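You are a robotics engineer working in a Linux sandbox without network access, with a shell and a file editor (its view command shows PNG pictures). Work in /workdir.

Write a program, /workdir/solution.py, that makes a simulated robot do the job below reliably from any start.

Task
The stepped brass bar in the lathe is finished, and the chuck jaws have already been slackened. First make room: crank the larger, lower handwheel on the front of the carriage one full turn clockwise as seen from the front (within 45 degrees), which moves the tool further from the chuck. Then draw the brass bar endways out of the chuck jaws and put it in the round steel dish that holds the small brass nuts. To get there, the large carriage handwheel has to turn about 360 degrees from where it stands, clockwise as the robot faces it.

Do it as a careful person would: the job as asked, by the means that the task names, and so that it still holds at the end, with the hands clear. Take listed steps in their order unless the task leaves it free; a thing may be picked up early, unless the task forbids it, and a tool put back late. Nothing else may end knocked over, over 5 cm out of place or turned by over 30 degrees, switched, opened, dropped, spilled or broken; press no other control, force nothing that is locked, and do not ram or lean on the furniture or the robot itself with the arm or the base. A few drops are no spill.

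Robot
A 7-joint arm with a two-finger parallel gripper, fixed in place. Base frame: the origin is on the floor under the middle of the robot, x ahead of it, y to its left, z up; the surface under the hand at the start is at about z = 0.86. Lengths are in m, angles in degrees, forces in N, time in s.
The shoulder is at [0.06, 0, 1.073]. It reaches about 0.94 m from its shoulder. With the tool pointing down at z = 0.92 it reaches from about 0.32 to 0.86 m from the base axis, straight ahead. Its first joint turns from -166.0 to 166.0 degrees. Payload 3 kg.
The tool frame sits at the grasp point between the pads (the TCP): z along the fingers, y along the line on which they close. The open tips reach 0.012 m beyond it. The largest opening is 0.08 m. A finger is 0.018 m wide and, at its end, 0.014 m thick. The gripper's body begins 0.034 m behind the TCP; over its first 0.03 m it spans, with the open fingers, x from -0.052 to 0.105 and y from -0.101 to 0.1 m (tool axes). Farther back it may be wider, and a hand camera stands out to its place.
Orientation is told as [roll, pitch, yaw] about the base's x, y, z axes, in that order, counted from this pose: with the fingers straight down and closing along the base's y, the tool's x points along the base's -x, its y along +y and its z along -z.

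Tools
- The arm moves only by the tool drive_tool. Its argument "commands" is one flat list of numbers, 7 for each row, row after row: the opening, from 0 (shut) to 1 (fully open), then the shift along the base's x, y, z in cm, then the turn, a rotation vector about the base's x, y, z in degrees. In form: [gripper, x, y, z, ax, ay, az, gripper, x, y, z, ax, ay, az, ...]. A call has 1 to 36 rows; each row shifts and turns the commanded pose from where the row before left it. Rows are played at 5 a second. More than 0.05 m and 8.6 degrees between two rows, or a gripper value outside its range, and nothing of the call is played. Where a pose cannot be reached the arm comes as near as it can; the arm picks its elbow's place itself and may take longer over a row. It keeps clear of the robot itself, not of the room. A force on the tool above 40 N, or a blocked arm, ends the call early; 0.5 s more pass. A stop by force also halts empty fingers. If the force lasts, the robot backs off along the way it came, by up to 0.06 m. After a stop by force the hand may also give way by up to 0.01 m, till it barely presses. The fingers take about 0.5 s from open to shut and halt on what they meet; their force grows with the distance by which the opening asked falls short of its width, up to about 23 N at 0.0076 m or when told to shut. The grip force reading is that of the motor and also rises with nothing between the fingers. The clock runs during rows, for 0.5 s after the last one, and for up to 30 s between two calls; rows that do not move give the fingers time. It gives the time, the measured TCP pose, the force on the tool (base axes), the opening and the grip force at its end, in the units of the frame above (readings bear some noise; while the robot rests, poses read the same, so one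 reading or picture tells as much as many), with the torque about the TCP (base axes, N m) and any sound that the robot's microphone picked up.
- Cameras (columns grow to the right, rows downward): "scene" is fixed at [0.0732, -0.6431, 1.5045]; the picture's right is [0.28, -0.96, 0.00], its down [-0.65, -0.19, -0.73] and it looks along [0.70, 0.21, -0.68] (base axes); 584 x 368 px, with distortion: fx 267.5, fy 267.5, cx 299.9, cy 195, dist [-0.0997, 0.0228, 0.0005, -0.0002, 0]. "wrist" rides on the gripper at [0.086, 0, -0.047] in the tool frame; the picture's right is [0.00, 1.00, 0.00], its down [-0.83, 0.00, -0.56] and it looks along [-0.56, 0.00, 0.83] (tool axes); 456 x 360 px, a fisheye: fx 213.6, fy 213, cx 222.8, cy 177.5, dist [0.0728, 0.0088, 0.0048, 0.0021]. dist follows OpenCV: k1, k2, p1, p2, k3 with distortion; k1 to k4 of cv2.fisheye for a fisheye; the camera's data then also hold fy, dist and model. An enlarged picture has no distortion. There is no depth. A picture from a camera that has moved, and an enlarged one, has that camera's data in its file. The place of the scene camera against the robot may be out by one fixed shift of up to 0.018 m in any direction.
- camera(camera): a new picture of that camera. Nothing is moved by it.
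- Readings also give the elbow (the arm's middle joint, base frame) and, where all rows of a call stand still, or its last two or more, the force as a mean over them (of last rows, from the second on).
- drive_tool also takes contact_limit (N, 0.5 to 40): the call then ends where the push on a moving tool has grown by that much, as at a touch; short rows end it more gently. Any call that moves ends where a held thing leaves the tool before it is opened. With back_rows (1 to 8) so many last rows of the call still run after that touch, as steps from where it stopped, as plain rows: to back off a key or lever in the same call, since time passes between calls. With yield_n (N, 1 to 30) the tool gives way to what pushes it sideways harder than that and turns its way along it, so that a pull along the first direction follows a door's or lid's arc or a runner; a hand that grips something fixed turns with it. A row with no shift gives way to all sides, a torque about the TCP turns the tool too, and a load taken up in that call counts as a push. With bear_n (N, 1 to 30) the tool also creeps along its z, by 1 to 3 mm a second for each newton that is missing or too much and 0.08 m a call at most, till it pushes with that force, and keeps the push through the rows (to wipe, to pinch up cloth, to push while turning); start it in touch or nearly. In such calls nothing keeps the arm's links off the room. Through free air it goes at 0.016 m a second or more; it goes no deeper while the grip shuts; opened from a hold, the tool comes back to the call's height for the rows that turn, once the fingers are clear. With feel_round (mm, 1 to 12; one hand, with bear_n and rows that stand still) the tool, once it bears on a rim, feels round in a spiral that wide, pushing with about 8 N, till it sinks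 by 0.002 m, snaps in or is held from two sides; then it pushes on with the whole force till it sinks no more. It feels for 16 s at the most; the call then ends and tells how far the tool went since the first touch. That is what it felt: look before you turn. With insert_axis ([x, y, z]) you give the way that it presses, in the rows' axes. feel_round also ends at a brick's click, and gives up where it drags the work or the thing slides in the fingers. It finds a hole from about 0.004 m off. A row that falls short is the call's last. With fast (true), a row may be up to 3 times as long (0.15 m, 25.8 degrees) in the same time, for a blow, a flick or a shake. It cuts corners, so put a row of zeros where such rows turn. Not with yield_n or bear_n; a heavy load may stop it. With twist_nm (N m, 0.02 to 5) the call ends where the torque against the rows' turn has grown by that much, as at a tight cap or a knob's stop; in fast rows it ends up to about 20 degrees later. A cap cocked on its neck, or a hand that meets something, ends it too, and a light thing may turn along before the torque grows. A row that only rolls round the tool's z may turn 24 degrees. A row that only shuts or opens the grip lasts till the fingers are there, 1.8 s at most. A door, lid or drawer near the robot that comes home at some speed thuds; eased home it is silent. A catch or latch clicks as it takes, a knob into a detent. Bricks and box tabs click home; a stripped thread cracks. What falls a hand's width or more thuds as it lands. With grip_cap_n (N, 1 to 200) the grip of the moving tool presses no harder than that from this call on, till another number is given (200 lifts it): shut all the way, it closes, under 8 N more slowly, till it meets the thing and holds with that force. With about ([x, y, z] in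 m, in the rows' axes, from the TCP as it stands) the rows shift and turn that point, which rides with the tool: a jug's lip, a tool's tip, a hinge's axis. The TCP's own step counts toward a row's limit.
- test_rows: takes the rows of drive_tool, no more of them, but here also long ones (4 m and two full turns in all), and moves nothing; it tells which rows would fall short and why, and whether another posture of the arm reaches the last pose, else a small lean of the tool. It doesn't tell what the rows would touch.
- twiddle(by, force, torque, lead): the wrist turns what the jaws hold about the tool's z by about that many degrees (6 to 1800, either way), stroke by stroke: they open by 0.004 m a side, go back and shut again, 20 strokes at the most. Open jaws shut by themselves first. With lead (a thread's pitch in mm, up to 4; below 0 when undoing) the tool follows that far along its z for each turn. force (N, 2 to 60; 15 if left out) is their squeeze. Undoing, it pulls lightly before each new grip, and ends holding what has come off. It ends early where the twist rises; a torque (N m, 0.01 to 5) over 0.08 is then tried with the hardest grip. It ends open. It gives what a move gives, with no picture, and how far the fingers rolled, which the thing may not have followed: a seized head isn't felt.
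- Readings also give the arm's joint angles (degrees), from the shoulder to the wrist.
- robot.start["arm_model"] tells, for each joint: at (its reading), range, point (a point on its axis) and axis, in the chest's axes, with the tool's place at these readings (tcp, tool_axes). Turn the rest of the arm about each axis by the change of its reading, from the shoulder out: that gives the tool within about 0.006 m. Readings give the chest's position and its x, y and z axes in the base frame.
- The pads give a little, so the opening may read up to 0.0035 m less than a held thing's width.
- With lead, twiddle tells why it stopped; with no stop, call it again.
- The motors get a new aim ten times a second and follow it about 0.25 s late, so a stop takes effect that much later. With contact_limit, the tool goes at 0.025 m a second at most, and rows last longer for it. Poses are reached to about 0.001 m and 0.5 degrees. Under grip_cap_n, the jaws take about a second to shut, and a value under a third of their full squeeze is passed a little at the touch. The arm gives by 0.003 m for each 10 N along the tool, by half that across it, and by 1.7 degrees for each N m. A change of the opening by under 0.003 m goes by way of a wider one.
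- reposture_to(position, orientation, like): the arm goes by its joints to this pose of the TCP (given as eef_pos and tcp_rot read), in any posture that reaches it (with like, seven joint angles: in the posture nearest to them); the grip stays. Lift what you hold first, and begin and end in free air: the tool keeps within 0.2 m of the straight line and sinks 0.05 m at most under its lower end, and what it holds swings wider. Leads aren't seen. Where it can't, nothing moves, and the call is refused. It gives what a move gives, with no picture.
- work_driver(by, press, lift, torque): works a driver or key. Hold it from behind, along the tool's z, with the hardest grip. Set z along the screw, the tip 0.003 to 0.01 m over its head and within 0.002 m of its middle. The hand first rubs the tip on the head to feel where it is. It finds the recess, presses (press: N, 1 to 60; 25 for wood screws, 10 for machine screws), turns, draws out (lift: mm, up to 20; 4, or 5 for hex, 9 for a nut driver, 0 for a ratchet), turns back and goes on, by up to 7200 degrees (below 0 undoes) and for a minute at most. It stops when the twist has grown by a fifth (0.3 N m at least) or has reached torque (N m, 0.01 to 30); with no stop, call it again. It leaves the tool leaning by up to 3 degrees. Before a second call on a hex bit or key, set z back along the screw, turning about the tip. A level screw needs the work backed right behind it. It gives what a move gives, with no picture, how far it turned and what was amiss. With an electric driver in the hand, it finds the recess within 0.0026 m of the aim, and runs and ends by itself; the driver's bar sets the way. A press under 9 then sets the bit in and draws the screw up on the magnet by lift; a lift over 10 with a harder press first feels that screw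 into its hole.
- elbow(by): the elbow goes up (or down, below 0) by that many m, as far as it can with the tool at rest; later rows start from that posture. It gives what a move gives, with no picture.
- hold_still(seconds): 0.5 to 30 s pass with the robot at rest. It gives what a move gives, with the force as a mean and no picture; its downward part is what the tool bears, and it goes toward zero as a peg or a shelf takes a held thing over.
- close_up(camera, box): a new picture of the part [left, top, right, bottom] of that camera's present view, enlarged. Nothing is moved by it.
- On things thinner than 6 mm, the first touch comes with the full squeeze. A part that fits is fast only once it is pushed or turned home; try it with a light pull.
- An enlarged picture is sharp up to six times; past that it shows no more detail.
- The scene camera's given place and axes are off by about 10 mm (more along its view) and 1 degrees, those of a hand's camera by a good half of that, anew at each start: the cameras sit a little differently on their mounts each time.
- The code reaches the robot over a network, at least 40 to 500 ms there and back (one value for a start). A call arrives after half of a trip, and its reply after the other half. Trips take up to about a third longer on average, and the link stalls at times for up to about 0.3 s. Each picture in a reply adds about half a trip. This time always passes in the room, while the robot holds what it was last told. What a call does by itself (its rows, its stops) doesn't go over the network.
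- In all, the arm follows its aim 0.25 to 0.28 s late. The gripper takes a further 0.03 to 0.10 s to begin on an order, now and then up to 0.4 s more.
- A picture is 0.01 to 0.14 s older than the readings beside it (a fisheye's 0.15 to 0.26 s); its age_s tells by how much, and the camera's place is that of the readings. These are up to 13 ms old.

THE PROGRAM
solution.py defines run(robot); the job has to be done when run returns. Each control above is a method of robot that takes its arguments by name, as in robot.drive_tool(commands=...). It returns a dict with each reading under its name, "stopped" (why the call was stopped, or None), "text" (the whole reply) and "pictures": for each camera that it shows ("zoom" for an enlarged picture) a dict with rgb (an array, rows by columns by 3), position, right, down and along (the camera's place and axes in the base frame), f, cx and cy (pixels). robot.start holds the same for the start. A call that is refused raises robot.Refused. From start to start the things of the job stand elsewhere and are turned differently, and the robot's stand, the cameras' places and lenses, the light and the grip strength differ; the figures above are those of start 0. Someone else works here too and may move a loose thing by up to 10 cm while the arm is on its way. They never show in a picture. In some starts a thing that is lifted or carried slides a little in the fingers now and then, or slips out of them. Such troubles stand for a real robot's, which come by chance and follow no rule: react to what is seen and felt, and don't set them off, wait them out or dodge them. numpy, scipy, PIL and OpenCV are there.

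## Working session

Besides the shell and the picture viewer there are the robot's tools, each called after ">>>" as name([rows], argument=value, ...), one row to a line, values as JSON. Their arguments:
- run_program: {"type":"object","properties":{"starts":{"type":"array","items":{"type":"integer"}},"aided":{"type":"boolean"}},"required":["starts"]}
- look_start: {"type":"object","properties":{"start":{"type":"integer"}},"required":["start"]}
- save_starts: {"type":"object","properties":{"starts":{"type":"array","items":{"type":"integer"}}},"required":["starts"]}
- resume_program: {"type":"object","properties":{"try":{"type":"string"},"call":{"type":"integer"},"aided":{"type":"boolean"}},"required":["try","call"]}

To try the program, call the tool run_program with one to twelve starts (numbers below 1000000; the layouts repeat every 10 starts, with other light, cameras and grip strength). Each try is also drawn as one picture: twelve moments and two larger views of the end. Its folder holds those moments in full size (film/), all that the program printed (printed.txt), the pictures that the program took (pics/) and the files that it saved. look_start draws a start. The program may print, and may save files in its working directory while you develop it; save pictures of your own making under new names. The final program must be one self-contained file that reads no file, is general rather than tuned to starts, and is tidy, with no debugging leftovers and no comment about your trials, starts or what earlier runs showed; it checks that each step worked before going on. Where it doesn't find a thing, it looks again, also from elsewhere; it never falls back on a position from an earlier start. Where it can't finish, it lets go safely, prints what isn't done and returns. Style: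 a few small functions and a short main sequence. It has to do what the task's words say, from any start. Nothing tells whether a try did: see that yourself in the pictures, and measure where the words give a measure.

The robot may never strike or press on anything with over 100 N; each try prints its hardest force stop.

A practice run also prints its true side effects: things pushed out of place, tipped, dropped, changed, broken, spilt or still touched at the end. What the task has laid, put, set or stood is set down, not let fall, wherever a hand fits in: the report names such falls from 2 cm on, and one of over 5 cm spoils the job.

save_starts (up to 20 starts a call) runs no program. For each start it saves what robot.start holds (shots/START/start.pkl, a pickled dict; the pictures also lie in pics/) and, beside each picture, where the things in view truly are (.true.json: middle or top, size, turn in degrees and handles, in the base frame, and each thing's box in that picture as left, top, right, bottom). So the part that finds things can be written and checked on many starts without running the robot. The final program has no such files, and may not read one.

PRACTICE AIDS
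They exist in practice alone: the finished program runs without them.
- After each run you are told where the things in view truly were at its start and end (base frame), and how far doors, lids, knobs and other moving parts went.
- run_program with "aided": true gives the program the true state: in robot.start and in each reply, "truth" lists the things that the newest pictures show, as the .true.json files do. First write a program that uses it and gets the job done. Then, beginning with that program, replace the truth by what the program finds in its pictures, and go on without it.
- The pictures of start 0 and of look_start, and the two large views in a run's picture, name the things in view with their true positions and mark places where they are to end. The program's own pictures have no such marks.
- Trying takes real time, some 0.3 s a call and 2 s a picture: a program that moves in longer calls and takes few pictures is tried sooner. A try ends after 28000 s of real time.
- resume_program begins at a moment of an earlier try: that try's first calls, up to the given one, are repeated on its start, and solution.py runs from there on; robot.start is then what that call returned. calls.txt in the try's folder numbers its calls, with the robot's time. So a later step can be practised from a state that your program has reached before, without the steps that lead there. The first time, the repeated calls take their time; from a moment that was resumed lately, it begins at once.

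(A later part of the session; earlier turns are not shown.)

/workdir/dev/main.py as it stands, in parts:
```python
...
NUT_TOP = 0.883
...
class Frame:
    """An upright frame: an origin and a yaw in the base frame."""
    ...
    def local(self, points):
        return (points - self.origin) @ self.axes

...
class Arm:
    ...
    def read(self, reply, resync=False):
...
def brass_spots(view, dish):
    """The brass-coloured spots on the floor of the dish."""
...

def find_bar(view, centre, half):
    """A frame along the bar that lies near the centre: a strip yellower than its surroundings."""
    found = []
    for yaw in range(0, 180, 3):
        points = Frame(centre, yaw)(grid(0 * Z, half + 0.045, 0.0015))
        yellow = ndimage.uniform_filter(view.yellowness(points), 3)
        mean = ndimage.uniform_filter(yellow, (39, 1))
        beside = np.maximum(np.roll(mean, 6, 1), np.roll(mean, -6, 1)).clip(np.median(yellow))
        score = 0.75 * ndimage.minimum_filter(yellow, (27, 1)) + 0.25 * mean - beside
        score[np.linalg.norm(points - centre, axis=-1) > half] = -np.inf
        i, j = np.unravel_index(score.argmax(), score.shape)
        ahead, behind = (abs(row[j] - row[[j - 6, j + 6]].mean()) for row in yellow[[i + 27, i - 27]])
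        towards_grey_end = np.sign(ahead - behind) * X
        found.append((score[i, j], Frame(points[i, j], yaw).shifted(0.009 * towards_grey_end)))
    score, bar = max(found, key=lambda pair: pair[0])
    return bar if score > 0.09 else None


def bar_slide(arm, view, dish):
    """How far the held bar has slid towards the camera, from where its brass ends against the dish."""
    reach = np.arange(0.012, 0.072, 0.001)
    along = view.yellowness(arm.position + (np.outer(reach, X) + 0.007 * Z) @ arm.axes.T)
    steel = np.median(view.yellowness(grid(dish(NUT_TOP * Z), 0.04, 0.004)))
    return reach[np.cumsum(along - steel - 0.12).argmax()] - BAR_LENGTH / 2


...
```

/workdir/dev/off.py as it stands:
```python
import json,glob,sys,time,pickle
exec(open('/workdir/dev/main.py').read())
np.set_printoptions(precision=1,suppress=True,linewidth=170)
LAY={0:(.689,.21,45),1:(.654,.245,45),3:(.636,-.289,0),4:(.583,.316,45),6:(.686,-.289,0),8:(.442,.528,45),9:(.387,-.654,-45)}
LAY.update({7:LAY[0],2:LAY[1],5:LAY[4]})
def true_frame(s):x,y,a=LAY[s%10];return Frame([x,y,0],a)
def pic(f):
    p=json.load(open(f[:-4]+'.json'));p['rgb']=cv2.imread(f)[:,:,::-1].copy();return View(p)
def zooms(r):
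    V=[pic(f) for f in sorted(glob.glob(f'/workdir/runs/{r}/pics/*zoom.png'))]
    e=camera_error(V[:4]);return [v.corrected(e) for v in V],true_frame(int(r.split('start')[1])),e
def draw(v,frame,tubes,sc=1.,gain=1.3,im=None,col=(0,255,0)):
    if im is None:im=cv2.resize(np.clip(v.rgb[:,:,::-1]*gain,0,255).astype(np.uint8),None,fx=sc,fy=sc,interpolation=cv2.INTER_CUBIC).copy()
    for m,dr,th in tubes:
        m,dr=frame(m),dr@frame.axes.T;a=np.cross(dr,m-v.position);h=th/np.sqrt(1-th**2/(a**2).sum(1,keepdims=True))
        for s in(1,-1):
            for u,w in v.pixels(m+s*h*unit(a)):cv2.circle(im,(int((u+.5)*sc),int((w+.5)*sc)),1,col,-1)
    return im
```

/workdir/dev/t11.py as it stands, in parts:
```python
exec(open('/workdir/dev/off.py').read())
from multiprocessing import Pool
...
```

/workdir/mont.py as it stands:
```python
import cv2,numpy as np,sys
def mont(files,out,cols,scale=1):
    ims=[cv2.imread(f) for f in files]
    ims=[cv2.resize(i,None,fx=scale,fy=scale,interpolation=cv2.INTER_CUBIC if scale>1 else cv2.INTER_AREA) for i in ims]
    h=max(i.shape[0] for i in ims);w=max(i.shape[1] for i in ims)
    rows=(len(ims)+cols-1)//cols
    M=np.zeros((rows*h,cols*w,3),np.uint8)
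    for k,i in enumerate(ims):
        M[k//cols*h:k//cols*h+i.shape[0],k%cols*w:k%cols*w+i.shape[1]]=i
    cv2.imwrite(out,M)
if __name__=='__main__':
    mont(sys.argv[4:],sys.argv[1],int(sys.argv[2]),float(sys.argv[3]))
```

>>> run_program(starts=[61,63,69])

```text
start 61: the program ran to its end; ended at 204 s after 122 calls; force stops 0; side effects: none; picture: runs/039_start61/film.png
truly, at the start (base frame, m): large carriage handwheel middle [0.64, 0.231, 0.92], turned to 1890.0 degrees (shut 0.0, open 360.0); stepped brass bar middle [0.592, 0.483, 1.051], turned 45.0 degrees; steel parts dish middle [0.163, 0.33, 0.881], turned 40.0 degrees; cross slide handwheel middle [0.626, 0.197, 0.998], turned to 0.0 degrees (shut 0.0, open 360.0); tool post lever middle [0.673, 0.278, 1.101], turned to 0.0 degrees (shut 0.0, open 90.0)
truly, at the end (base frame, m): large carriage handwheel middle [0.654, 0.217, 0.92], turned to 2252.9 degrees (shut 0.0, open 360.0); stepped brass bar middle [0.155, 0.329, 0.878], turned -69.0 degrees; steel parts dish middle [0.163, 0.33, 0.881], turned 40.0 degrees; spare union nut middle [0.183, 0.347, 0.878], turned 40.0 degrees; spare union nut middle [0.154, 0.354, 0.878], turned 63.0 degrees; spare union nut middle [0.186, 0.317, 0.878], turned 132.0 degrees; spare union nut middle [0.137, 0.328, 0.878], turned 86.0 degrees; spare union nut middle [0.157, 0.305, 0.878], turned 109.0 degrees; speed dial middle [0.34, 0.541, 0.987], turned to 40.0 degrees (shut -120.0, open 120.0); direction switch middle [0.394, 0.486, 0.985], turned to 45.0 degrees (shut -45.0, open 45.0); green start button middle [0.336, 0.546, 0.932], slid to -0.0 (shut 0.0, open 0.005); red stop button middle [0.392, 0.488, 0.932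], slid to -0.0 (shut 0.0, open 0.005); red isolator switch middle [0.139, 0.625, 0.93], turned to 90.0 degrees (shut 0.0, open 90.0); black rubber mat middle [0.47, 0.613, 1.127], turned -45.0 degrees; belt door middle [0.37, 0.711, 1.015], turned to 0.0 degrees (shut 0.0, open 88.0); lathe chuck middle [0.564, 0.511, 1.052], turned to -0.0 degrees (shut 0.0, open 360.0)
truly, parts that move: large carriage handwheel turns from 0 (shut) to 360 (open) degrees: 1890 at the start, 1889.9 to 2252.9 on the way, 2252.9 at the end; cross slide handwheel turns from 0 (shut) to 360 (open) degrees: 0 at the start, 0 to 0.2 on the way, 0.2 at the end; tool post lever turns from 0 (shut) to 90 (open) degrees: 0 at the start, 0 to 0 on the way, 0 at the end; direction switch turns from -45 (shut) to 45 (open) degrees: 45 at the start, 45 to 45 on the way, 45 at the end; speed dial turns from -120 (shut) to 120 (open) degrees: 40 at the start, 40 to 40 on the way, 40 at the end; chuck jaw slides from -1 (shut) to 9 (open) mm: 0.8 at the start, 0.8 to 0.8 on the way, 0.8 at the end; lathe chuck turns from 0 (shut) to 360 (open) degrees: -0 at the start, -0 to -0 on the way, -0 at the end; red stop button slides from 0 (shut) to 5 (open) mm: -0 at the start, -0 to -0 on the way, -0 at the end
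see_wheel 0 | see_wheel 2 | level
pull_bar 0.0074 | see_dish [0.161, 0.33] | slide 0.029
lay_in_dish  | see_dish [0.161, 0.33] | find_bar ([0.162, 0.323, 0.878], 129) |

start 63: the program ran to its end; ended at 207 s after 119 calls; force stops 0; side effects: none; picture: runs/039_start63/film.png
truly, at the start (base frame, m): large carriage handwheel middle [0.616, -0.289, 0.92], turned to 1890.0 degrees (shut 0.0, open 360.0); stepped brass bar middle [0.76, -0.077, 1.051], turned 0.0 degrees; steel parts dish middle [0.448, 0.032, 0.881], turned -24.0 degrees; cross slide handwheel middle [0.582, -0.304, 0.998], turned to 0.0 degrees (shut 0.0, open 360.0); tool post lever middle [0.673, -0.28, 1.101], turned to 0.0 degrees (shut 0.0, open 90.0); small top slide handwheel middle [0.696, -0.409, 1.033], turned to 0.0 degrees (shut 0.0, open 360.0); feed lever middle [0.619, -0.376, 0.93], turned to 0.0 degrees (shut 0.0, open 50.0); top slide middle [0.696, -0.298, 1.038], slid to -0.0 (shut -0.008, open 0.03)
truly, at the end (base frame, m): large carriage handwheel middle [0.616, -0.309, 0.92], turned to 2251.5 degrees (shut 0.0, open 360.0); stepped brass bar middle [0.442, 0.025, 0.878], turned 150.0 degrees; steel parts dish middle [0.448, 0.032, 0.881], turned -24.0 degrees; direction switch middle [0.622, 0.065, 0.985], turned to 45.0 degrees (shut -45.0, open 45.0); spare union nut middle [0.472, 0.021, 0.878], turned -24.0 degrees; spare union nut middle [0.465, 0.051, 0.878], turned -1.0 degrees; red stop button middle [0.623, 0.068, 0.932], slid to -0.0 (shut 0.0, open 0.005); spare union nut middle [0.446, 0.006, 0.878], turned 68.0 degrees; spare union nut middle [0.435, 0.054, 0.878], turned 22.0 degrees; speed dial middle [0.623, 0.142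, 0.987], turned to 40.0 degrees (shut -120.0, open 120.0); spare union nut middle [0.423, 0.026, 0.878], turned 45.0 degrees; green start button middle [0.624, 0.148, 0.932], slid to -0.0 (shut 0.0, open 0.005); chuck jaw middle [0.738, -0.075, 1.045], slid to 0.0008 (shut -0.001, open 0.009); lathe chuck middle [0.759, -0.038, 1.052], turned to -0.0 degrees (shut 0.0, open 360.0); chuck jaw middle [0.765, -0.075, 1.075], slid to 0.0008 (shut -0.001, open 0.009); black rubber mat middle [0.766, 0.101, 1.127], turned -90.0 degrees
truly, parts that move: large carriage handwheel turns from 0 (shut) to 360 (open) degrees: 1890 at the start, 1889.8 to 2251.5 on the way, 2251.5 at the end; cross slide handwheel turns from 0 (shut) to 360 (open) degrees: 0 at the start, 0 to 0.2 on the way, 0.2 at the end; tool post lever turns from 0 (shut) to 90 (open) degrees: 0 at the start, 0 to 0 on the way, 0 at the end; small top slide handwheel turns from 0 (shut) to 360 (open) degrees: 0 at the start, 0 to 0 on the way, 0 at the end; feed lever turns from 0 (shut) to 50 (open) degrees: 0 at the start, 0 to 0.1 on the way, 0.1 at the end; top slide slides from -8 (shut) to 30 (open) mm: -0 at the start, -0 to -0 on the way, -0 at the end; direction switch turns from -45 (shut) to 45 (open) degrees: 45 at the start, 45 to 45 on the way, 45 at the end; chuck jaw slides from -1 (shut) to 9 (open) mm: 0.8 at the start, 0.8 to 0.8 on the way, 0.8 at the end
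see_wheel 0 | see_wheel 2 | levered
pull_bar 0.0066 | see_dish [0.447, 0.03] | slide 0.027
lay_in_dish  | see_dish [0.447, 0.033] | find_bar ([0.424, 0.045, 0.878], 138) |

start 69: the program ran to its end; ended at 171 s after 107 calls; force stops 0; side effects: none; picture: runs/039_start69/film.png
truly, at the start (base frame, m): large carriage handwheel middle [0.373, -0.64, 0.92], turned to 1890.0 degrees (shut 0.0, open 360.0); stepped brass bar middle [0.624, -0.591, 1.051], turned -45.0 degrees; steel parts dish middle [0.519, -0.172, 0.881], turned 12.0 degrees; cross slide handwheel middle [0.338, -0.626, 0.998], turned to 0.0 degrees (shut 0.0, open 360.0); tool post lever middle [0.419, -0.673, 1.101], turned to 0.0 degrees (shut 0.0, open 90.0); swarf-covered tool holder middle [0.476, -0.67, 1.073], turned -135.0 degrees; top slide middle [0.423, -0.703, 1.038], slid to -0.0 (shut -0.008, open 0.03); feed lever middle [0.313, -0.704, 0.93], turned to 0.0 degrees (shut 0.0, open 50.0); cross slide middle [0.428, -0.719, 1.004], slid to 0.0 (shut -0.02, open 0.012); small top slide handwheel middle [0.344, -0.782, 1.033], turned to 0.0 degrees (shut 0.0, open 360.0); chuck jaw middle [0.61, -0.574, 1.045], slid to 0.0008 (shut -0.001, open 0.009)
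truly, at the end (base frame, m): large carriage handwheel middle [0.359, -0.654, 0.92], turned to 2251.7 degrees (shut 0.0, open 360.0); stepped brass bar middle [0.257, -0.484, 0.864], turned -73.0 degrees; steel parts dish middle [0.519, -0.172, 0.881], turned 12.0 degrees; cross slide handwheel middle [0.324, -0.64, 0.998], turned to 0.2 degrees (shut 0.0, open 360.0); feed lever middle [0.299, -0.718, 0.93], turned to 0.1 degrees (shut 0.0, open 50.0); top slide middle [0.409, -0.718, 1.038], slid to -0.0 (shut -0.008, open 0.03); tool post lever middle [0.405, -0.688, 1.101], turned to 0.0 degrees (shut 0.0, open 90.0); swarf-covered tool holder middle [0.462, -0.684, 1.073], turned -135.0 degrees; cross slide middle [0.414, -0.733, 1.004], slid to 0.0 (shut -0.02, open 0.012); lathe carriage middle [0.426, -0.76, 0.967], slid to 0.1251 (shut -0.024, open 0.13); small top slide handwheel middle [0.33, -0.796, 1.033], turned to 0.0 degrees (shut 0.0, open 360.0); chuck jaw middle [0.61, -0.574, 1.045], slid to 0.0008 (shut -0.001, open 0.009); tailstock quill middle [0.385, -0.832, 1.052], slid to 0.0 (shut 0.0, open 0.036); direction switch middle [0.628, -0.394, 0.985], turned to 45.0 degrees (shut -45.0, open 45.0); red stop button middle [0.63, -0.392, 0.932], slid to -0.0 (shut 0.0, open 0.005); spare union nut middle [0.502, -0.192, 0.878], turned 81.0 degrees
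truly, parts that move: large carriage handwheel turns from 0 (shut) to 360 (open) degrees: 1890 at the start, 1887 to 2251.7 on the way, 2251.7 at the end; cross slide handwheel turns from 0 (shut) to 360 (open) degrees: 0 at the start, 0 to 0.2 on the way, 0.2 at the end; tool post lever turns from 0 (shut) to 90 (open) degrees: 0 at the start, 0 to 0 on the way, 0 at the end; top slide slides from -8 (shut) to 30 (open) mm: -0 at the start, -0 to -0 on the way, -0 at the end; feed lever turns from 0 (shut) to 50 (open) degrees: 0 at the start, 0 to 0.1 on the way, 0.1 at the end; cross slide slides from -20 (shut) to 12 (open) mm: 0 at the start, 0 to 0 on the way, 0 at the end; small top slide handwheel turns from 0 (shut) to 360 (open) degrees: 0 at the start, 0 to 0 on the way, 0 at the end; chuck jaw slides from -1 (shut) to 9 (open) mm: 0.8 at the start, 0.8 to 0.8 on the way, 0.8 at the end
see_wheel 0 | see_wheel 2 | giveup
pull_bar 0.0073 | pull_bar 0.0071 | Not done: lay the bar in the dish. Reason: test.
```

```bash
cd /workdir && cp dev/main.py solution.py
cat > dev/t12.py <<'EOF'
src=open('/workdir/dev/off.py').read()
exec(src)
m=open('/workdir/dev/main.py').read()
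a=m.index('def find_bar');b=m.index('def bar_slide')
exec(m[a:b].replace('return bar if score > 0.09 else None','return score,bar'))
from multiprocessing import Pool
DISH={0:(.32,.204),1:(.163,.33),2:(.296,.218),3:(.448,.032),4:(.243,.255),5:(.193,.404),6:(.385,.002),7:(.215,.412),8:(.15,.481),9:(.519,-.172)}
def job(d):
    r=d.split('/')[-1]
    V,L,e=zooms(r)
    dish=Frame([*DISH[int(r.split('start')[1])%10],0],L.yaw)
    s,b=find_bar(V[-1],dish((NUT_TOP-.005)*Z),.06)
    return f'{r} score {s:.3f} r {1000*np.linalg.norm(dish.local(b.origin)[:2]):.0f} spots {len(brass_spots(V[-1],dish))} before {len(brass_spots(V[10],dish))}'
if __name__=='__main__':
    for s in Pool(6).map(job,sorted(glob.glob('/workdir/runs/038_start*'))+['/workdir/runs/039_start61','/workdir/runs/039_start63']):print(s)
EOF
python3 dev/t12.py; python3 mont.py m1.png 4 0.6 $(ls runs/039_start61/pics/*zoom.png | tail -2) $(ls runs/039_start63/pics/*zoom.png | tail -2)
```

```text
038_start60 score 0.250 r 15 spots 1106 before 657
038_start61 score 0.216 r 11 spots 1209 before 728
038_start62 score 0.290 r 6 spots 1189 before 712
038_start63 score 0.290 r 4 spots 1227 before 745
038_start64 score 0.255 r 2 spots 1313 before 812
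038_start65 score 0.307 r 18 spots 1286 before 816
038_start66 score 0.219 r 12 spots 1219 before 702
038_start67 score 0.268 r 5 spots 1322 before 806
038_start68 score 0.218 r 12 spots 1204 before 757
038_start69 score 0.272 r 8 spots 1287 before 786
039_start61 score 0.252 r 9 spots 1232 before 1144
039_start63 score 0.258 r 11 spots 1226 before 1165
```

View /workdir/m1.png

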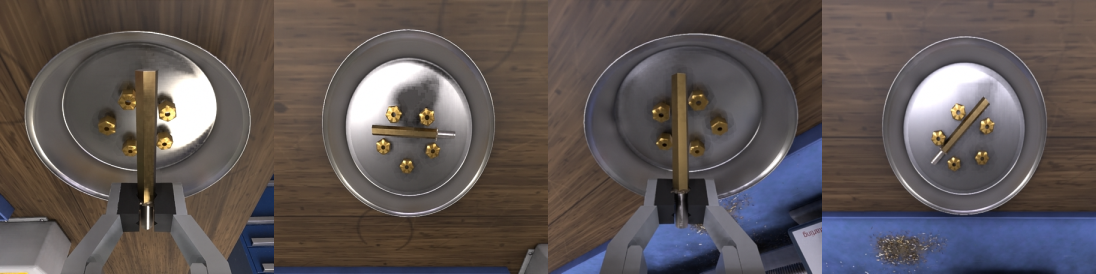

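```bash
cd /workdir && cmp solution.py runs/038_start60/solution.py && echo same-as-038; grep -n "print(\|open(\|dev\b\|trial\|TODO" solution.py
```

```text
same-as-038
700:        print(f"Not done: {'; '.join(to_do)}. Reason: {trouble}.")
```

>>> run_program(starts=[70120,8341,190562,3033,47174,528995,61206,9787,333338,72459,15152,880014])

```text
start 70120: the program ran to its end; ended at 181 s after 124 calls; force stops 0; side effects: none; picture: runs/040_start70120/film.png
truly, at the start (base frame, m): large carriage handwheel middle [0.676, 0.196, 0.92], turned to 1890.0 degrees (shut 0.0, open 360.0); stepped brass bar middle [0.627, 0.447, 1.051], turned 45.0 degrees; steel parts dish middle [0.32, 0.204, 0.881], turned -168.0 degrees; cross slide handwheel middle [0.662, 0.161, 0.998], turned to 0.0 degrees (shut 0.0, open 360.0); tool post lever middle [0.709, 0.242, 1.101], turned to 0.0 degrees (shut 0.0, open 90.0); spare union nut middle [0.343, 0.193, 0.878], turned -122.0 degrees; spare union nut middle [0.317, 0.178, 0.878], turned -145.0 degrees; swarf-covered tool holder middle [0.705, 0.3, 1.073], turned -45.0 degrees
truly, at the end (base frame, m): large carriage handwheel middle [0.69, 0.182, 0.92], turned to 2252.0 degrees (shut 0.0, open 360.0); stepped brass bar middle [0.323, 0.206, 0.878], turned -166.0 degrees; steel parts dish middle [0.32, 0.204, 0.881], turned -168.0 degrees; spare union nut middle [0.337, 0.223, 0.878], turned -99.0 degrees; spare union nut middle [0.343, 0.193, 0.878], turned -122.0 degrees; spare union nut middle [0.306, 0.226, 0.878], turned -76.0 degrees; spare union nut middle [0.317, 0.178, 0.878], turned -145.0 degrees; spare union nut middle [0.294, 0.198, 0.878], turned -168.0 degrees; direction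 switch middle [0.429, 0.451, 0.985], turned to 45.0 degrees (shut -45.0, open 45.0); red stop button middle [0.427, 0.453, 0.932], slid to -0.0 (shut 0.0, open 0.005); speed dial middle [0.375, 0.505, 0.987], turned to 40.0 degrees (shut -120.0, open 120.0); chuck jaw middle [0.61, 0.433, 1.045], slid to 0.0008 (shut -0.001, open 0.009); cross slide handwheel middle [0.676, 0.147, 0.998], turned to 0.2 degrees (shut 0.0, open 360.0); lathe chuck middle [0.599, 0.475, 1.052], turned to -0.0 degrees (shut 0.0, open 360.0); chuck jaw middle [0.629, 0.453, 1.075], slid to 0.0008 (shut -0.001, open 0.009); swarf-covered tool holder middle [0.719, 0.285, 1.073], turned -45.0 degrees
truly, parts that move: large carriage handwheel turns from 0 (shut) to 360 (open) degrees: 1890 at the start, 1889.3 to 2252 on the way, 2252 at the end; cross slide handwheel turns from 0 (shut) to 360 (open) degrees: 0 at the start, 0 to 0.2 on the way, 0.2 at the end; tool post lever turns from 0 (shut) to 90 (open) degrees: 0 at the start, 0 to 0 on the way, 0 at the end; direction switch turns from -45 (shut) to 45 (open) degrees: 45 at the start, 45 to 45 on the way, 45 at the end; chuck jaw slides from -1 (shut) to 9 (open) mm: 0.8 at the start, 0.8 to 0.8 on the way, 0.8 at the end; red stop button slides from 0 (shut) to 5 (open) mm: -0 at the start, -0 to -0 on the way, -0 at the end; speed dial turns from -120 (shut) to 120 (open) degrees: 40 at the start, 40 to 40 on the way, 40 at the end; top slide slides from -8 (shut) to 30 (open) mm: -0 at the start, -0 to -0 on the way, -0 at the end

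start 8341: the program ran to its end; ended at 183 s after 124 calls; force stops 0; side effects: none; picture: runs/040_start8341/film.png
truly, at the start (base frame, m): large carriage handwheel middle [0.64, 0.231, 0.92], turned to 1890.0 degrees (shut 0.0, open 360.0); stepped brass bar middle [0.592, 0.483, 1.051], turned 45.0 degrees; steel parts dish middle [0.163, 0.33, 0.881], turned 40.0 degrees; tool post lever middle [0.673, 0.278, 1.101], turned to 0.0 degrees (shut 0.0, open 90.0); swarf-covered tool holder middle [0.67, 0.335, 1.073], turned -45.0 degrees; chuck jaw middle [0.594, 0.488, 1.075], slid to 0.0008 (shut -0.001, open 0.009); chuck jaw middle [0.574, 0.469, 1.045], slid to 0.0008 (shut -0.001, open 0.009); lathe chuck middle [0.564, 0.511, 1.052], turned to -0.0 degrees (shut 0.0, open 360.0); cross slide handwheel middle [0.626, 0.197, 0.998], turned to 0.0 degrees (shut 0.0, open 360.0); top slide middle [0.703, 0.282, 1.038], slid to -0.0 (shut -0.008, open 0.03); black rubber mat middle [0.47, 0.613, 1.127], turned -45.0 degrees; direction switch middle [0.394, 0.486, 0.985], turned to 45.0 degrees (shut -45.0, open 45.0); cross slide middle [0.719, 0.286, 1.004], slid to 0.0 (shut -0.02, open 0.012); speed dial middle [0.34, 0.541, 0.987], turned to 40.0 degrees (shut -120.0, open 120.0); red stop button middle [0.392, 0.488, 0.932], slid to -0.0 (shut 0.0, open 0.005); small top slide handwheel middle [0.782, 0.203, 1.033], turned to 0.0 degrees (shut 0.0, open 360.0)
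truly, at the end (base frame, m): large carriage handwheel middle [0.655, 0.217, 0.92], turned to 2253.7 degrees (shut 0.0, open 360.0); stepped brass bar middle [0.16, 0.338, 0.878], turned 78.0 degrees; steel parts dish middle [0.163, 0.33, 0.881], turned 40.0 degrees; spare union nut middle [0.183, 0.347, 0.878], turned 40.0 degrees; spare union nut middle [0.154, 0.354, 0.878], turned 63.0 degrees; spare union nut middle [0.186, 0.317, 0.878], turned 132.0 degrees; spare union nut middle [0.137, 0.328, 0.878], turned 86.0 degrees; spare union nut middle [0.157, 0.305, 0.878], turned 109.0 degrees; speed dial middle [0.34, 0.541, 0.987], turned to 40.0 degrees (shut -120.0, open 120.0); direction switch middle [0.394, 0.486, 0.985], turned to 45.0 degrees (shut -45.0, open 45.0); green start button middle [0.336, 0.546, 0.932], slid to -0.0 (shut 0.0, open 0.005); red stop button middle [0.392, 0.488, 0.932], slid to -0.0 (shut 0.0, open 0.005); red isolator switch middle [0.139, 0.625, 0.93], turned to 90.0 degrees (shut 0.0, open 90.0); black rubber mat middle [0.47, 0.613, 1.127], turned -45.0 degrees; belt door middle [0.37, 0.711, 1.015], turned to 0.0 degrees (shut 0.0, open 88.0); chuck jaw middle [0.574, 0.469, 1.045], slid to 0.0008 (shut -0.001, open 0.009)
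truly, parts that move: large carriage handwheel turns from 0 (shut) to 360 (open) degrees: 1890 at the start, 1890 to 2253.7 on the way, 2253.7 at the end; tool post lever turns from 0 (shut) to 90 (open) degrees: 0 at the start, 0 to 0 on the way, 0 at the end; chuck jaw slides from -1 (shut) to 9 (open) mm: 0.8 at the start, 0.8 to 0.8 on the way, 0.8 at the end; lathe chuck turns from 0 (shut) to 360 (open) degrees: -0 at the start, -0 to -0 on the way, 0 at the end; cross slide handwheel turns from 0 (shut) to 360 (open) degrees: 0 at the start, 0 to 0.2 on the way, 0.2 at the end; top slide slides from -8 (shut) to 30 (open) mm: -0 at the start, -0 to -0 on the way, -0 at the end; direction switch turns from -45 (shut) to 45 (open) degrees: 45 at the start, 45 to 45 on the way, 45 at the end; cross slide slides from -20 (shut) to 12 (open) mm: 0 at the start, 0 to 0 on the way, 0 at the end

start 190562: the program ran to its end; ended at 198 s after 124 calls; force stops 0; side effects: none; picture: runs/040_start190562/film.png
truly, at the start (base frame, m): large carriage handwheel middle [0.64, 0.231, 0.92], turned to 1890.0 degrees (shut 0.0, open 360.0); stepped brass bar middle [0.592, 0.483, 1.051], turned 45.0 degrees; steel parts dish middle [0.296, 0.218, 0.881], turned -35.0 degrees; direction switch middle [0.394, 0.486, 0.985], turned to 45.0 degrees (shut -45.0, open 45.0); chuck jaw middle [0.574, 0.469, 1.045], slid to 0.0008 (shut -0.001, open 0.009); tool post lever middle [0.673, 0.278, 1.101], turned to 0.0 degrees (shut 0.0, open 90.0); chuck jaw middle [0.594, 0.488, 1.075], slid to 0.0008 (shut -0.001, open 0.009); lathe chuck middle [0.564, 0.511, 1.052], turned to -0.0 degrees (shut 0.0, open 360.0); swarf-covered tool holder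 middle [0.67, 0.335, 1.073], turned -45.0 degrees; black rubber mat middle [0.47, 0.613, 1.127], turned -45.0 degrees; speed dial middle [0.34, 0.541, 0.987], turned to 40.0 degrees (shut -120.0, open 120.0); cross slide handwheel middle [0.626, 0.197, 0.998], turned to 0.0 degrees (shut 0.0, open 360.0); red stop button middle [0.392, 0.488, 0.932], slid to -0.0 (shut 0.0, open 0.005); spare union nut middle [0.316, 0.233, 0.878], turned -12.0 degrees; spare union nut middle [0.287, 0.242, 0.878], turned 11.0 degrees; top slide middle [0.703, 0.282, 1.038], slid to -0.0 (shut -0.008, open 0.03)
truly, at the end (base frame, m): large carriage handwheel middle [0.654, 0.217, 0.92], turned to 2252.2 degrees (shut 0.0, open 360.0); stepped brass bar middle [0.302, 0.217, 0.878], turned -178.0 degrees; steel parts dish middle [0.296, 0.218, 0.881], turned -35.0 degrees; spare union nut middle [0.316, 0.233, 0.878], turned -12.0 degrees; spare union nut middle [0.287, 0.242, 0.878], turned 11.0 degrees; spare union nut middle [0.317, 0.203, 0.878], turned -35.0 degrees; spare union nut middle [0.27, 0.217, 0.878], turned 34.0 degrees; spare union nut middle [0.288, 0.193, 0.878], turned 57.0 degrees; direction switch middle [0.394, 0.486, 0.985], turned to 45.0 degrees (shut -45.0, open 45.0); red stop button middle [0.392, 0.488, 0.932], slid to -0.0 (shut 0.0, open 0.005); speed dial middle [0.34, 0.541, 0.987], turned to 40.0 degrees (shut -120.0, open 120.0); cross slide handwheel middle [0.64, 0.183, 0.998], turned to 0.2 degrees (shut 0.0, open 360.0); chuck jaw middle [0.574, 0.469, 1.045], slid to 0.0008 (shut -0.001, open 0.009); lathe chuck middle [0.564, 0.511, 1.052], turned to -0.0 degrees (shut 0.0, open 360.0); swarf-covered tool holder middle [0.684, 0.321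, 1.073], turned -45.0 degrees; chuck jaw middle [0.594, 0.488, 1.075], slid to 0.0008 (shut -0.001, open 0.009)
truly, parts that move: large carriage handwheel turns from 0 (shut) to 360 (open) degrees: 1890 at the start, 1886 to 2252.2 on the way, 2252.2 at the end; direction switch turns from -45 (shut) to 45 (open) degrees: 45 at the start, 45 to 45 on the way, 45 at the end; chuck jaw slides from -1 (shut) to 9 (open) mm: 0.8 at the start, 0.8 to 0.8 on the way, 0.8 at the end; tool post lever turns from 0 (shut) to 90 (open) degrees: 0 at the start, 0 to 0 on the way, 0 at the end; lathe chuck turns from 0 (shut) to 360 (open) degrees: -0 at the start, -0 to -0 on the way, -0 at the end; speed dial turns from -120 (shut) to 120 (open) degrees: 40 at the start, 40 to 40 on the way, 40 at the end; cross slide handwheel turns from 0 (shut) to 360 (open) degrees: 0 at the start, 0 to 0.2 on the way, 0.2 at the end; red stop button slides from 0 (shut) to 5 (open) mm: -0 at the start, -0 to -0 on the way, -0 at the end

start 3033: the program ran to its end; ended at 191 s after 124 calls; force stops 0; side effects: none; picture: runs/040_start3033/film.png
truly, at the start (base frame, m): large carriage handwheel middle [0.616, -0.289, 0.92], turned to 1890.0 degrees (shut 0.0, open 360.0); stepped brass bar middle [0.76, -0.077, 1.051], turned 0.0 degrees; steel parts dish middle [0.448, 0.032, 0.881], turned -24.0 degrees; cross slide handwheel middle [0.582, -0.304, 0.998], turned to 0.0 degrees (shut 0.0, open 360.0)
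truly, at the end (base frame, m): large carriage handwheel middle [0.616, -0.309, 0.92], turned to 2252.9 degrees (shut 0.0, open 360.0); stepped brass bar middle [0.458, 0.015, 0.878], turned 10.0 degrees; steel parts dish middle [0.448, 0.032, 0.881], turned -24.0 degrees; direction switch middle [0.622, 0.065, 0.985], turned to 45.0 degrees (shut -45.0, open 45.0); spare union nut middle [0.472, 0.021, 0.878], turned -24.0 degrees; spare union nut middle [0.465, 0.051, 0.878], turned -1.0 degrees; spare union nut middle [0.446, 0.006, 0.878], turned 68.0 degrees; spare union nut middle [0.435, 0.054, 0.878], turned 22.0 degrees; spare union nut middle [0.423, 0.026, 0.878], turned 45.0 degrees; red stop button middle [0.623, 0.068, 0.932], slid to -0.0 (shut 0.0, open 0.005); speed dial middle [0.623, 0.142, 0.987], turned to 40.0 degrees (shut -120.0, open 120.0); green start button middle [0.624, 0.148, 0.932], slid to -0.0 (shut 0.0, open 0.005); chuck jaw middle [0.737, -0.075, 1.045], slid to 0.0011 (shut -0.001, open 0.009); lathe chuck middle [0.759, -0.038, 1.052], turned to -0.0 degrees (shut 0.0, open 360.0); black rubber mat middle [0.766, 0.101, 1.127], turned -90.0 degrees; chuck jaw middle [0.766, -0.075, 1.075], slid to 0.0011 (shut -0.001, open 0.009)
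truly, parts that move: large carriage handwheel turns from 0 (shut) to 360 (open) degrees: 1890 at the start, 1885.8 to 2252.9 on the way, 2252.9 at the end; cross slide handwheel turns from 0 (shut) to 360 (open) degrees: 0 at the start, 0 to 0.2 on the way, 0.2 at the end; tool post lever turns from 0 (shut) to 90 (open) degrees: 0 at the start, 0 to 0 on the way, 0 at the end; direction switch turns from -45 (shut) to 45 (open) degrees: 45 at the start, 45 to 45 on the way, 45 at the end; chuck jaw slides from -1 (shut) to 9 (open) mm: 0.8 at the start, 0.8 to 1.1 on the way, 1.1 at the end; lathe chuck turns from 0 (shut) to 360 (open) degrees: -0 at the start, -0 to -0 on the way, -0 at the end; red stop button slides from 0 (shut) to 5 (open) mm: -0 at the start, -0 to -0 on the way, -0 at the end; speed dial turns from -120 (shut) to 120 (open) degrees: 40 at the start, 40 to 40 on the way, 40 at the end

start 47174: the program ran to its end; ended at 234 s after 129 calls; force stops 0; side effects: none; picture: runs/040_start47174/film.png
truly, at the start (base frame, m): large carriage handwheel middle [0.569, 0.302, 0.92], turned to 1890.0 degrees (shut 0.0, open 360.0); stepped brass bar middle [0.521, 0.553, 1.051], turned 45.0 degrees; steel parts dish middle [0.243, 0.255, 0.881], turned -143.0 degrees
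truly, at the end (base frame, m): large carriage handwheel middle [0.584, 0.288, 0.92], turned to 2249.6 degrees (shut 0.0, open 360.0); stepped brass bar middle [0.235, 0.252, 0.878], turned 1.0 degrees; steel parts dish middle [0.243, 0.255, 0.881], turned -143.0 degrees; spare union nut middle [0.25, 0.28, 0.878], turned -74.0 degrees; spare union nut middle [0.269, 0.256, 0.878], turned -97.0 degrees; spare union nut middle [0.221, 0.27, 0.878], turned -51.0 degrees; spare union nut middle [0.251, 0.231, 0.878], turned -120.0 degrees; spare union nut middle [0.222, 0.24, 0.878], turned -143.0 degrees; direction switch middle [0.323, 0.557, 0.985], turned to 45.0 degrees (shut -45.0, open 45.0); cross slide handwheel middle [0.57, 0.253, 0.998], turned to 0.2 degrees (shut 0.0, open 360.0); speed dial middle [0.269, 0.611, 0.987], turned to 40.0 degrees (shut -120.0, open 120.0); swarf-covered tool holder middle [0.613, 0.391, 1.073], turned -45.0 degrees; tool post lever middle [0.617, 0.334, 1.101], turned to 0.0 degrees (shut 0.0, open 90.0); green start button middle [0.266, 0.616, 0.932], slid to -0.0 (shut 0.0, open 0.005); lathe chuck middle [0.493, 0.581, 1.052], turned to -0.0 degrees (shut 0.0, open 360.0); top slide middle [0.647, 0.338, 1.038], slid to -0.0 (shut -0.008, open 0.03)
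truly, parts that move: large carriage handwheel turns from 0 (shut) to 360 (open) degrees: 1890 at the start, 1890 to 2249.6 on the way, 2249.6 at the end; tool post lever turns from 0 (shut) to 90 (open) degrees: 0 at the start, 0 to 0 on the way, 0 at the end; cross slide handwheel turns from 0 (shut) to 360 (open) degrees: 0 at the start, 0 to 0.2 on the way, 0.2 at the end; chuck jaw slides from -1 (shut) to 9 (open) mm: 0.8 at the start, 0.8 to 0.9 on the way, 0.9 at the end; direction switch turns from -45 (shut) to 45 (open) degrees: 45 at the start, 45 to 45 on the way, 45 at the end; lathe chuck turns from 0 (shut) to 360 (open) degrees: -0 at the start, -0 to -0 on the way, -0 at the end; top slide slides from -8 (shut) to 30 (open) mm: -0 at the start, -0 to -0 on the way, -0 at the end; red stop button slides from 0 (shut) to 5 (open) mm: -0 at the start, -0 to -0 on the way, -0 at the end

start 528995: the program ran to its end; ended at 174 s after 127 calls; force stops 0; side effects: none; picture: runs/040_start528995/film.png
truly, at the start (base frame, m): large carriage handwheel middle [0.569, 0.302, 0.92], turned to 1890.0 degrees (shut 0.0, open 360.0); stepped brass bar middle [0.521, 0.554, 1.051], turned 45.0 degrees; steel parts dish middle [0.193, 0.404, 0.881], turned -135.0 degrees; cross slide handwheel middle [0.555, 0.268, 0.998], turned to 0.0 degrees (shut 0.0, open 360.0); tailstock clamp lever middle [0.808, 0.193, 1.043], turned to 0.0 degrees (shut 0.0, open 60.0); small top slide handwheel middle [0.711, 0.274, 1.033], turned to 0.0 degrees (shut 0.0, open 360.0); tool post lever middle [0.603, 0.349, 1.101], turned to 0.0 degrees (shut 0.0, open 90.0); feed lever middle [0.633, 0.243, 0.93], turned to 0.0 degrees (shut 0.0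, open 50.0); top slide middle [0.633, 0.353, 1.038], slid to -0.0 (shut -0.008, open 0.03); tailstock quill middle [0.761, 0.314, 1.052], slid to 0.0 (shut 0.0, open 0.036); tailstock handwheel middle [0.894, 0.182, 1.054], turned to 0.0 degrees (shut 0.0, open 360.0); tailstock middle [0.84, 0.24, 1.002], slid to -0.04 (shut -0.04, open 0.14); cross slide middle [0.648, 0.357, 1.004], slid to 0.0 (shut -0.02, open 0.012)
truly, at the end (base frame, m): large carriage handwheel middle [0.584, 0.288, 0.92], turned to 2252.9 degrees (shut 0.0, open 360.0); stepped brass bar middle [0.181, 0.404, 0.878], turned 138.0 degrees; steel parts dish middle [0.193, 0.404, 0.881], turned -135.0 degrees; direction switch middle [0.323, 0.557, 0.985], turned to 45.0 degrees (shut -45.0, open 45.0); spare union nut middle [0.197, 0.43, 0.878], turned -66.0 degrees; spare union nut middle [0.219, 0.408, 0.878], turned -89.0 degrees; spare union nut middle [0.167, 0.415, 0.878], turned -46.0 degrees; spare union nut middle [0.205, 0.381, 0.878], turned -112.0 degrees; spare union nut middle [0.173, 0.385, 0.878], turned -135.0 degrees; speed dial middle [0.269, 0.612, 0.987], turned to 40.0 degrees (shut -120.0, open 120.0); red stop button middle [0.321, 0.559, 0.932], slid to -0.0 (shut 0.0, open 0.005); green start button middle [0.265, 0.617, 0.932], slid to -0.0 (shut 0.0, open 0.005); chuck jaw middle [0.503, 0.54, 1.045], slid to 0.0008 (shut -0.001, open 0.009); lathe chuck middle [0.493, 0.581, 1.052], turned to 0.0 degrees (shut 0.0, open 360.0); black rubber mat middle [0.399, 0.684, 1.127], turned -45.0 degrees; red isolator switch middle [0.068, 0.696, 0.93], turned to 90.0 degrees (shut 0.0, open 90.0)
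truly, parts that move: large carriage handwheel turns from 0 (shut) to 360 (open) degrees: 1890 at the start, 1886.4 to 2252.9 on the way, 2252.9 at the end; cross slide handwheel turns from 0 (shut) to 360 (open) degrees: 0 at the start, 0 to 0.2 on the way, 0.2 at the end; tailstock clamp lever turns from 0 (shut) to 60 (open) degrees: 0 at the start, 0 to 0 on the way, 0 at the end; small top slide handwheel turns from 0 (shut) to 360 (open) degrees: 0 at the start, 0 to 0 on the way, 0 at the end; tool post lever turns from 0 (shut) to 90 (open) degrees: 0 at the start, 0 to 0 on the way, 0 at the end; feed lever turns from 0 (shut) to 50 (open) degrees: 0 at the start, 0 to 0.1 on the way, 0.1 at the end; top slide slides from -8 (shut) to 30 (open) mm: -0 at the start, -0 to -0 on the way, -0 at the end; tailstock quill slides from 0 (shut) to 36 (open) mm: 0 at the start, 0 to 0 on the way, 0 at the end

start 61206: the program ran to its end; ended at 192 s after 124 calls; force stops 0; side effects: none; picture: runs/040_start61206/film.png
truly, at the start (base frame, m): large carriage handwheel middle [0.666, -0.289, 0.92], turned to 1890.0 degrees (shut 0.0, open 360.0); stepped brass bar middle [0.81, -0.077, 1.051], turned 0.0 degrees; steel parts dish middle [0.385, 0.002, 0.881], turned -20.0 degrees; tool post lever middle [0.723, -0.28, 1.101], turned to 0.0 degrees (shut 0.0, open 90.0); cross slide handwheel middle [0.632, -0.304, 0.998], turned to 0.0 degrees (shut 0.0, open 360.0); swarf-covered tool holder middle [0.76, -0.237, 1.073], turned -90.0 degrees; chuck jaw middle [0.788, -0.075, 1.045], slid to 0.0008 (shut -0.001, open 0.009); direction switch middle [0.672, 0.065, 0.985], turned to 45.0 degrees (shut -45.0, open 45.0); chuck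 jaw middle [0.815, -0.075, 1.075], slid to 0.0008 (shut -0.001, open 0.009); top slide middle [0.746, -0.298, 1.038], slid to -0.0 (shut -0.008, open 0.03); lathe chuck middle [0.809, -0.038, 1.052], turned to -0.0 degrees (shut 0.0, open 360.0); chuck jaw middle [0.827, -0.075, 1.036], slid to 0.0008 (shut -0.001, open 0.009); spare union nut middle [0.409, -0.007, 0.878], turned -20.0 degrees; spare union nut middle [0.384, -0.024, 0.878], turned 72.0 degrees; red stop button middle [0.673, 0.068, 0.932], slid to -0.0 (shut 0.0, open 0.005); speed dial middle [0.673, 0.142, 0.987], turned to 40.0 degrees (shut -120.0, open 120.0)
truly, at the end (base frame, m): large carriage handwheel middle [0.666, -0.309, 0.92], turned to 2250.9 degrees (shut 0.0, open 360.0); stepped brass bar middle [0.382, 0.005, 0.878], turned 177.0 degrees; steel parts dish middle [0.385, 0.002, 0.881], turned -20.0 degrees; spare union nut middle [0.409, -0.007, 0.878], turned -20.0 degrees; spare union nut middle [0.401, 0.022, 0.878], turned 3.0 degrees; spare union nut middle [0.384, -0.024, 0.878], turned 72.0 degrees; spare union nut middle [0.37, 0.023, 0.878], turned 26.0 degrees; spare union nut middle [0.36, -0.006, 0.878], turned 49.0 degrees; direction switch middle [0.672, 0.065, 0.985], turned to 45.0 degrees (shut -45.0, open 45.0); red stop button middle [0.673, 0.068, 0.932], slid to -0.0 (shut 0.0, open 0.005); speed dial middle [0.673, 0.142, 0.987], turned to 40.0 degrees (shut -120.0, open 120.0); green start button middle [0.674, 0.148, 0.932], slid to -0.0 (shut 0.0, open 0.005); chuck jaw middle [0.787, -0.075, 1.045], slid to 0.0012 (shut -0.001, open 0.009); lathe chuck middle [0.809, -0.038, 1.052], turned to -0.0 degrees (shut 0.0, open 360.0); cross slide handwheel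 middle [0.632, -0.324, 0.998], turned to 0.2 degrees (shut 0.0, open 360.0); chuck jaw middle [0.816, -0.075, 1.075], slid to 0.0012 (shut -0.001, open 0.009)
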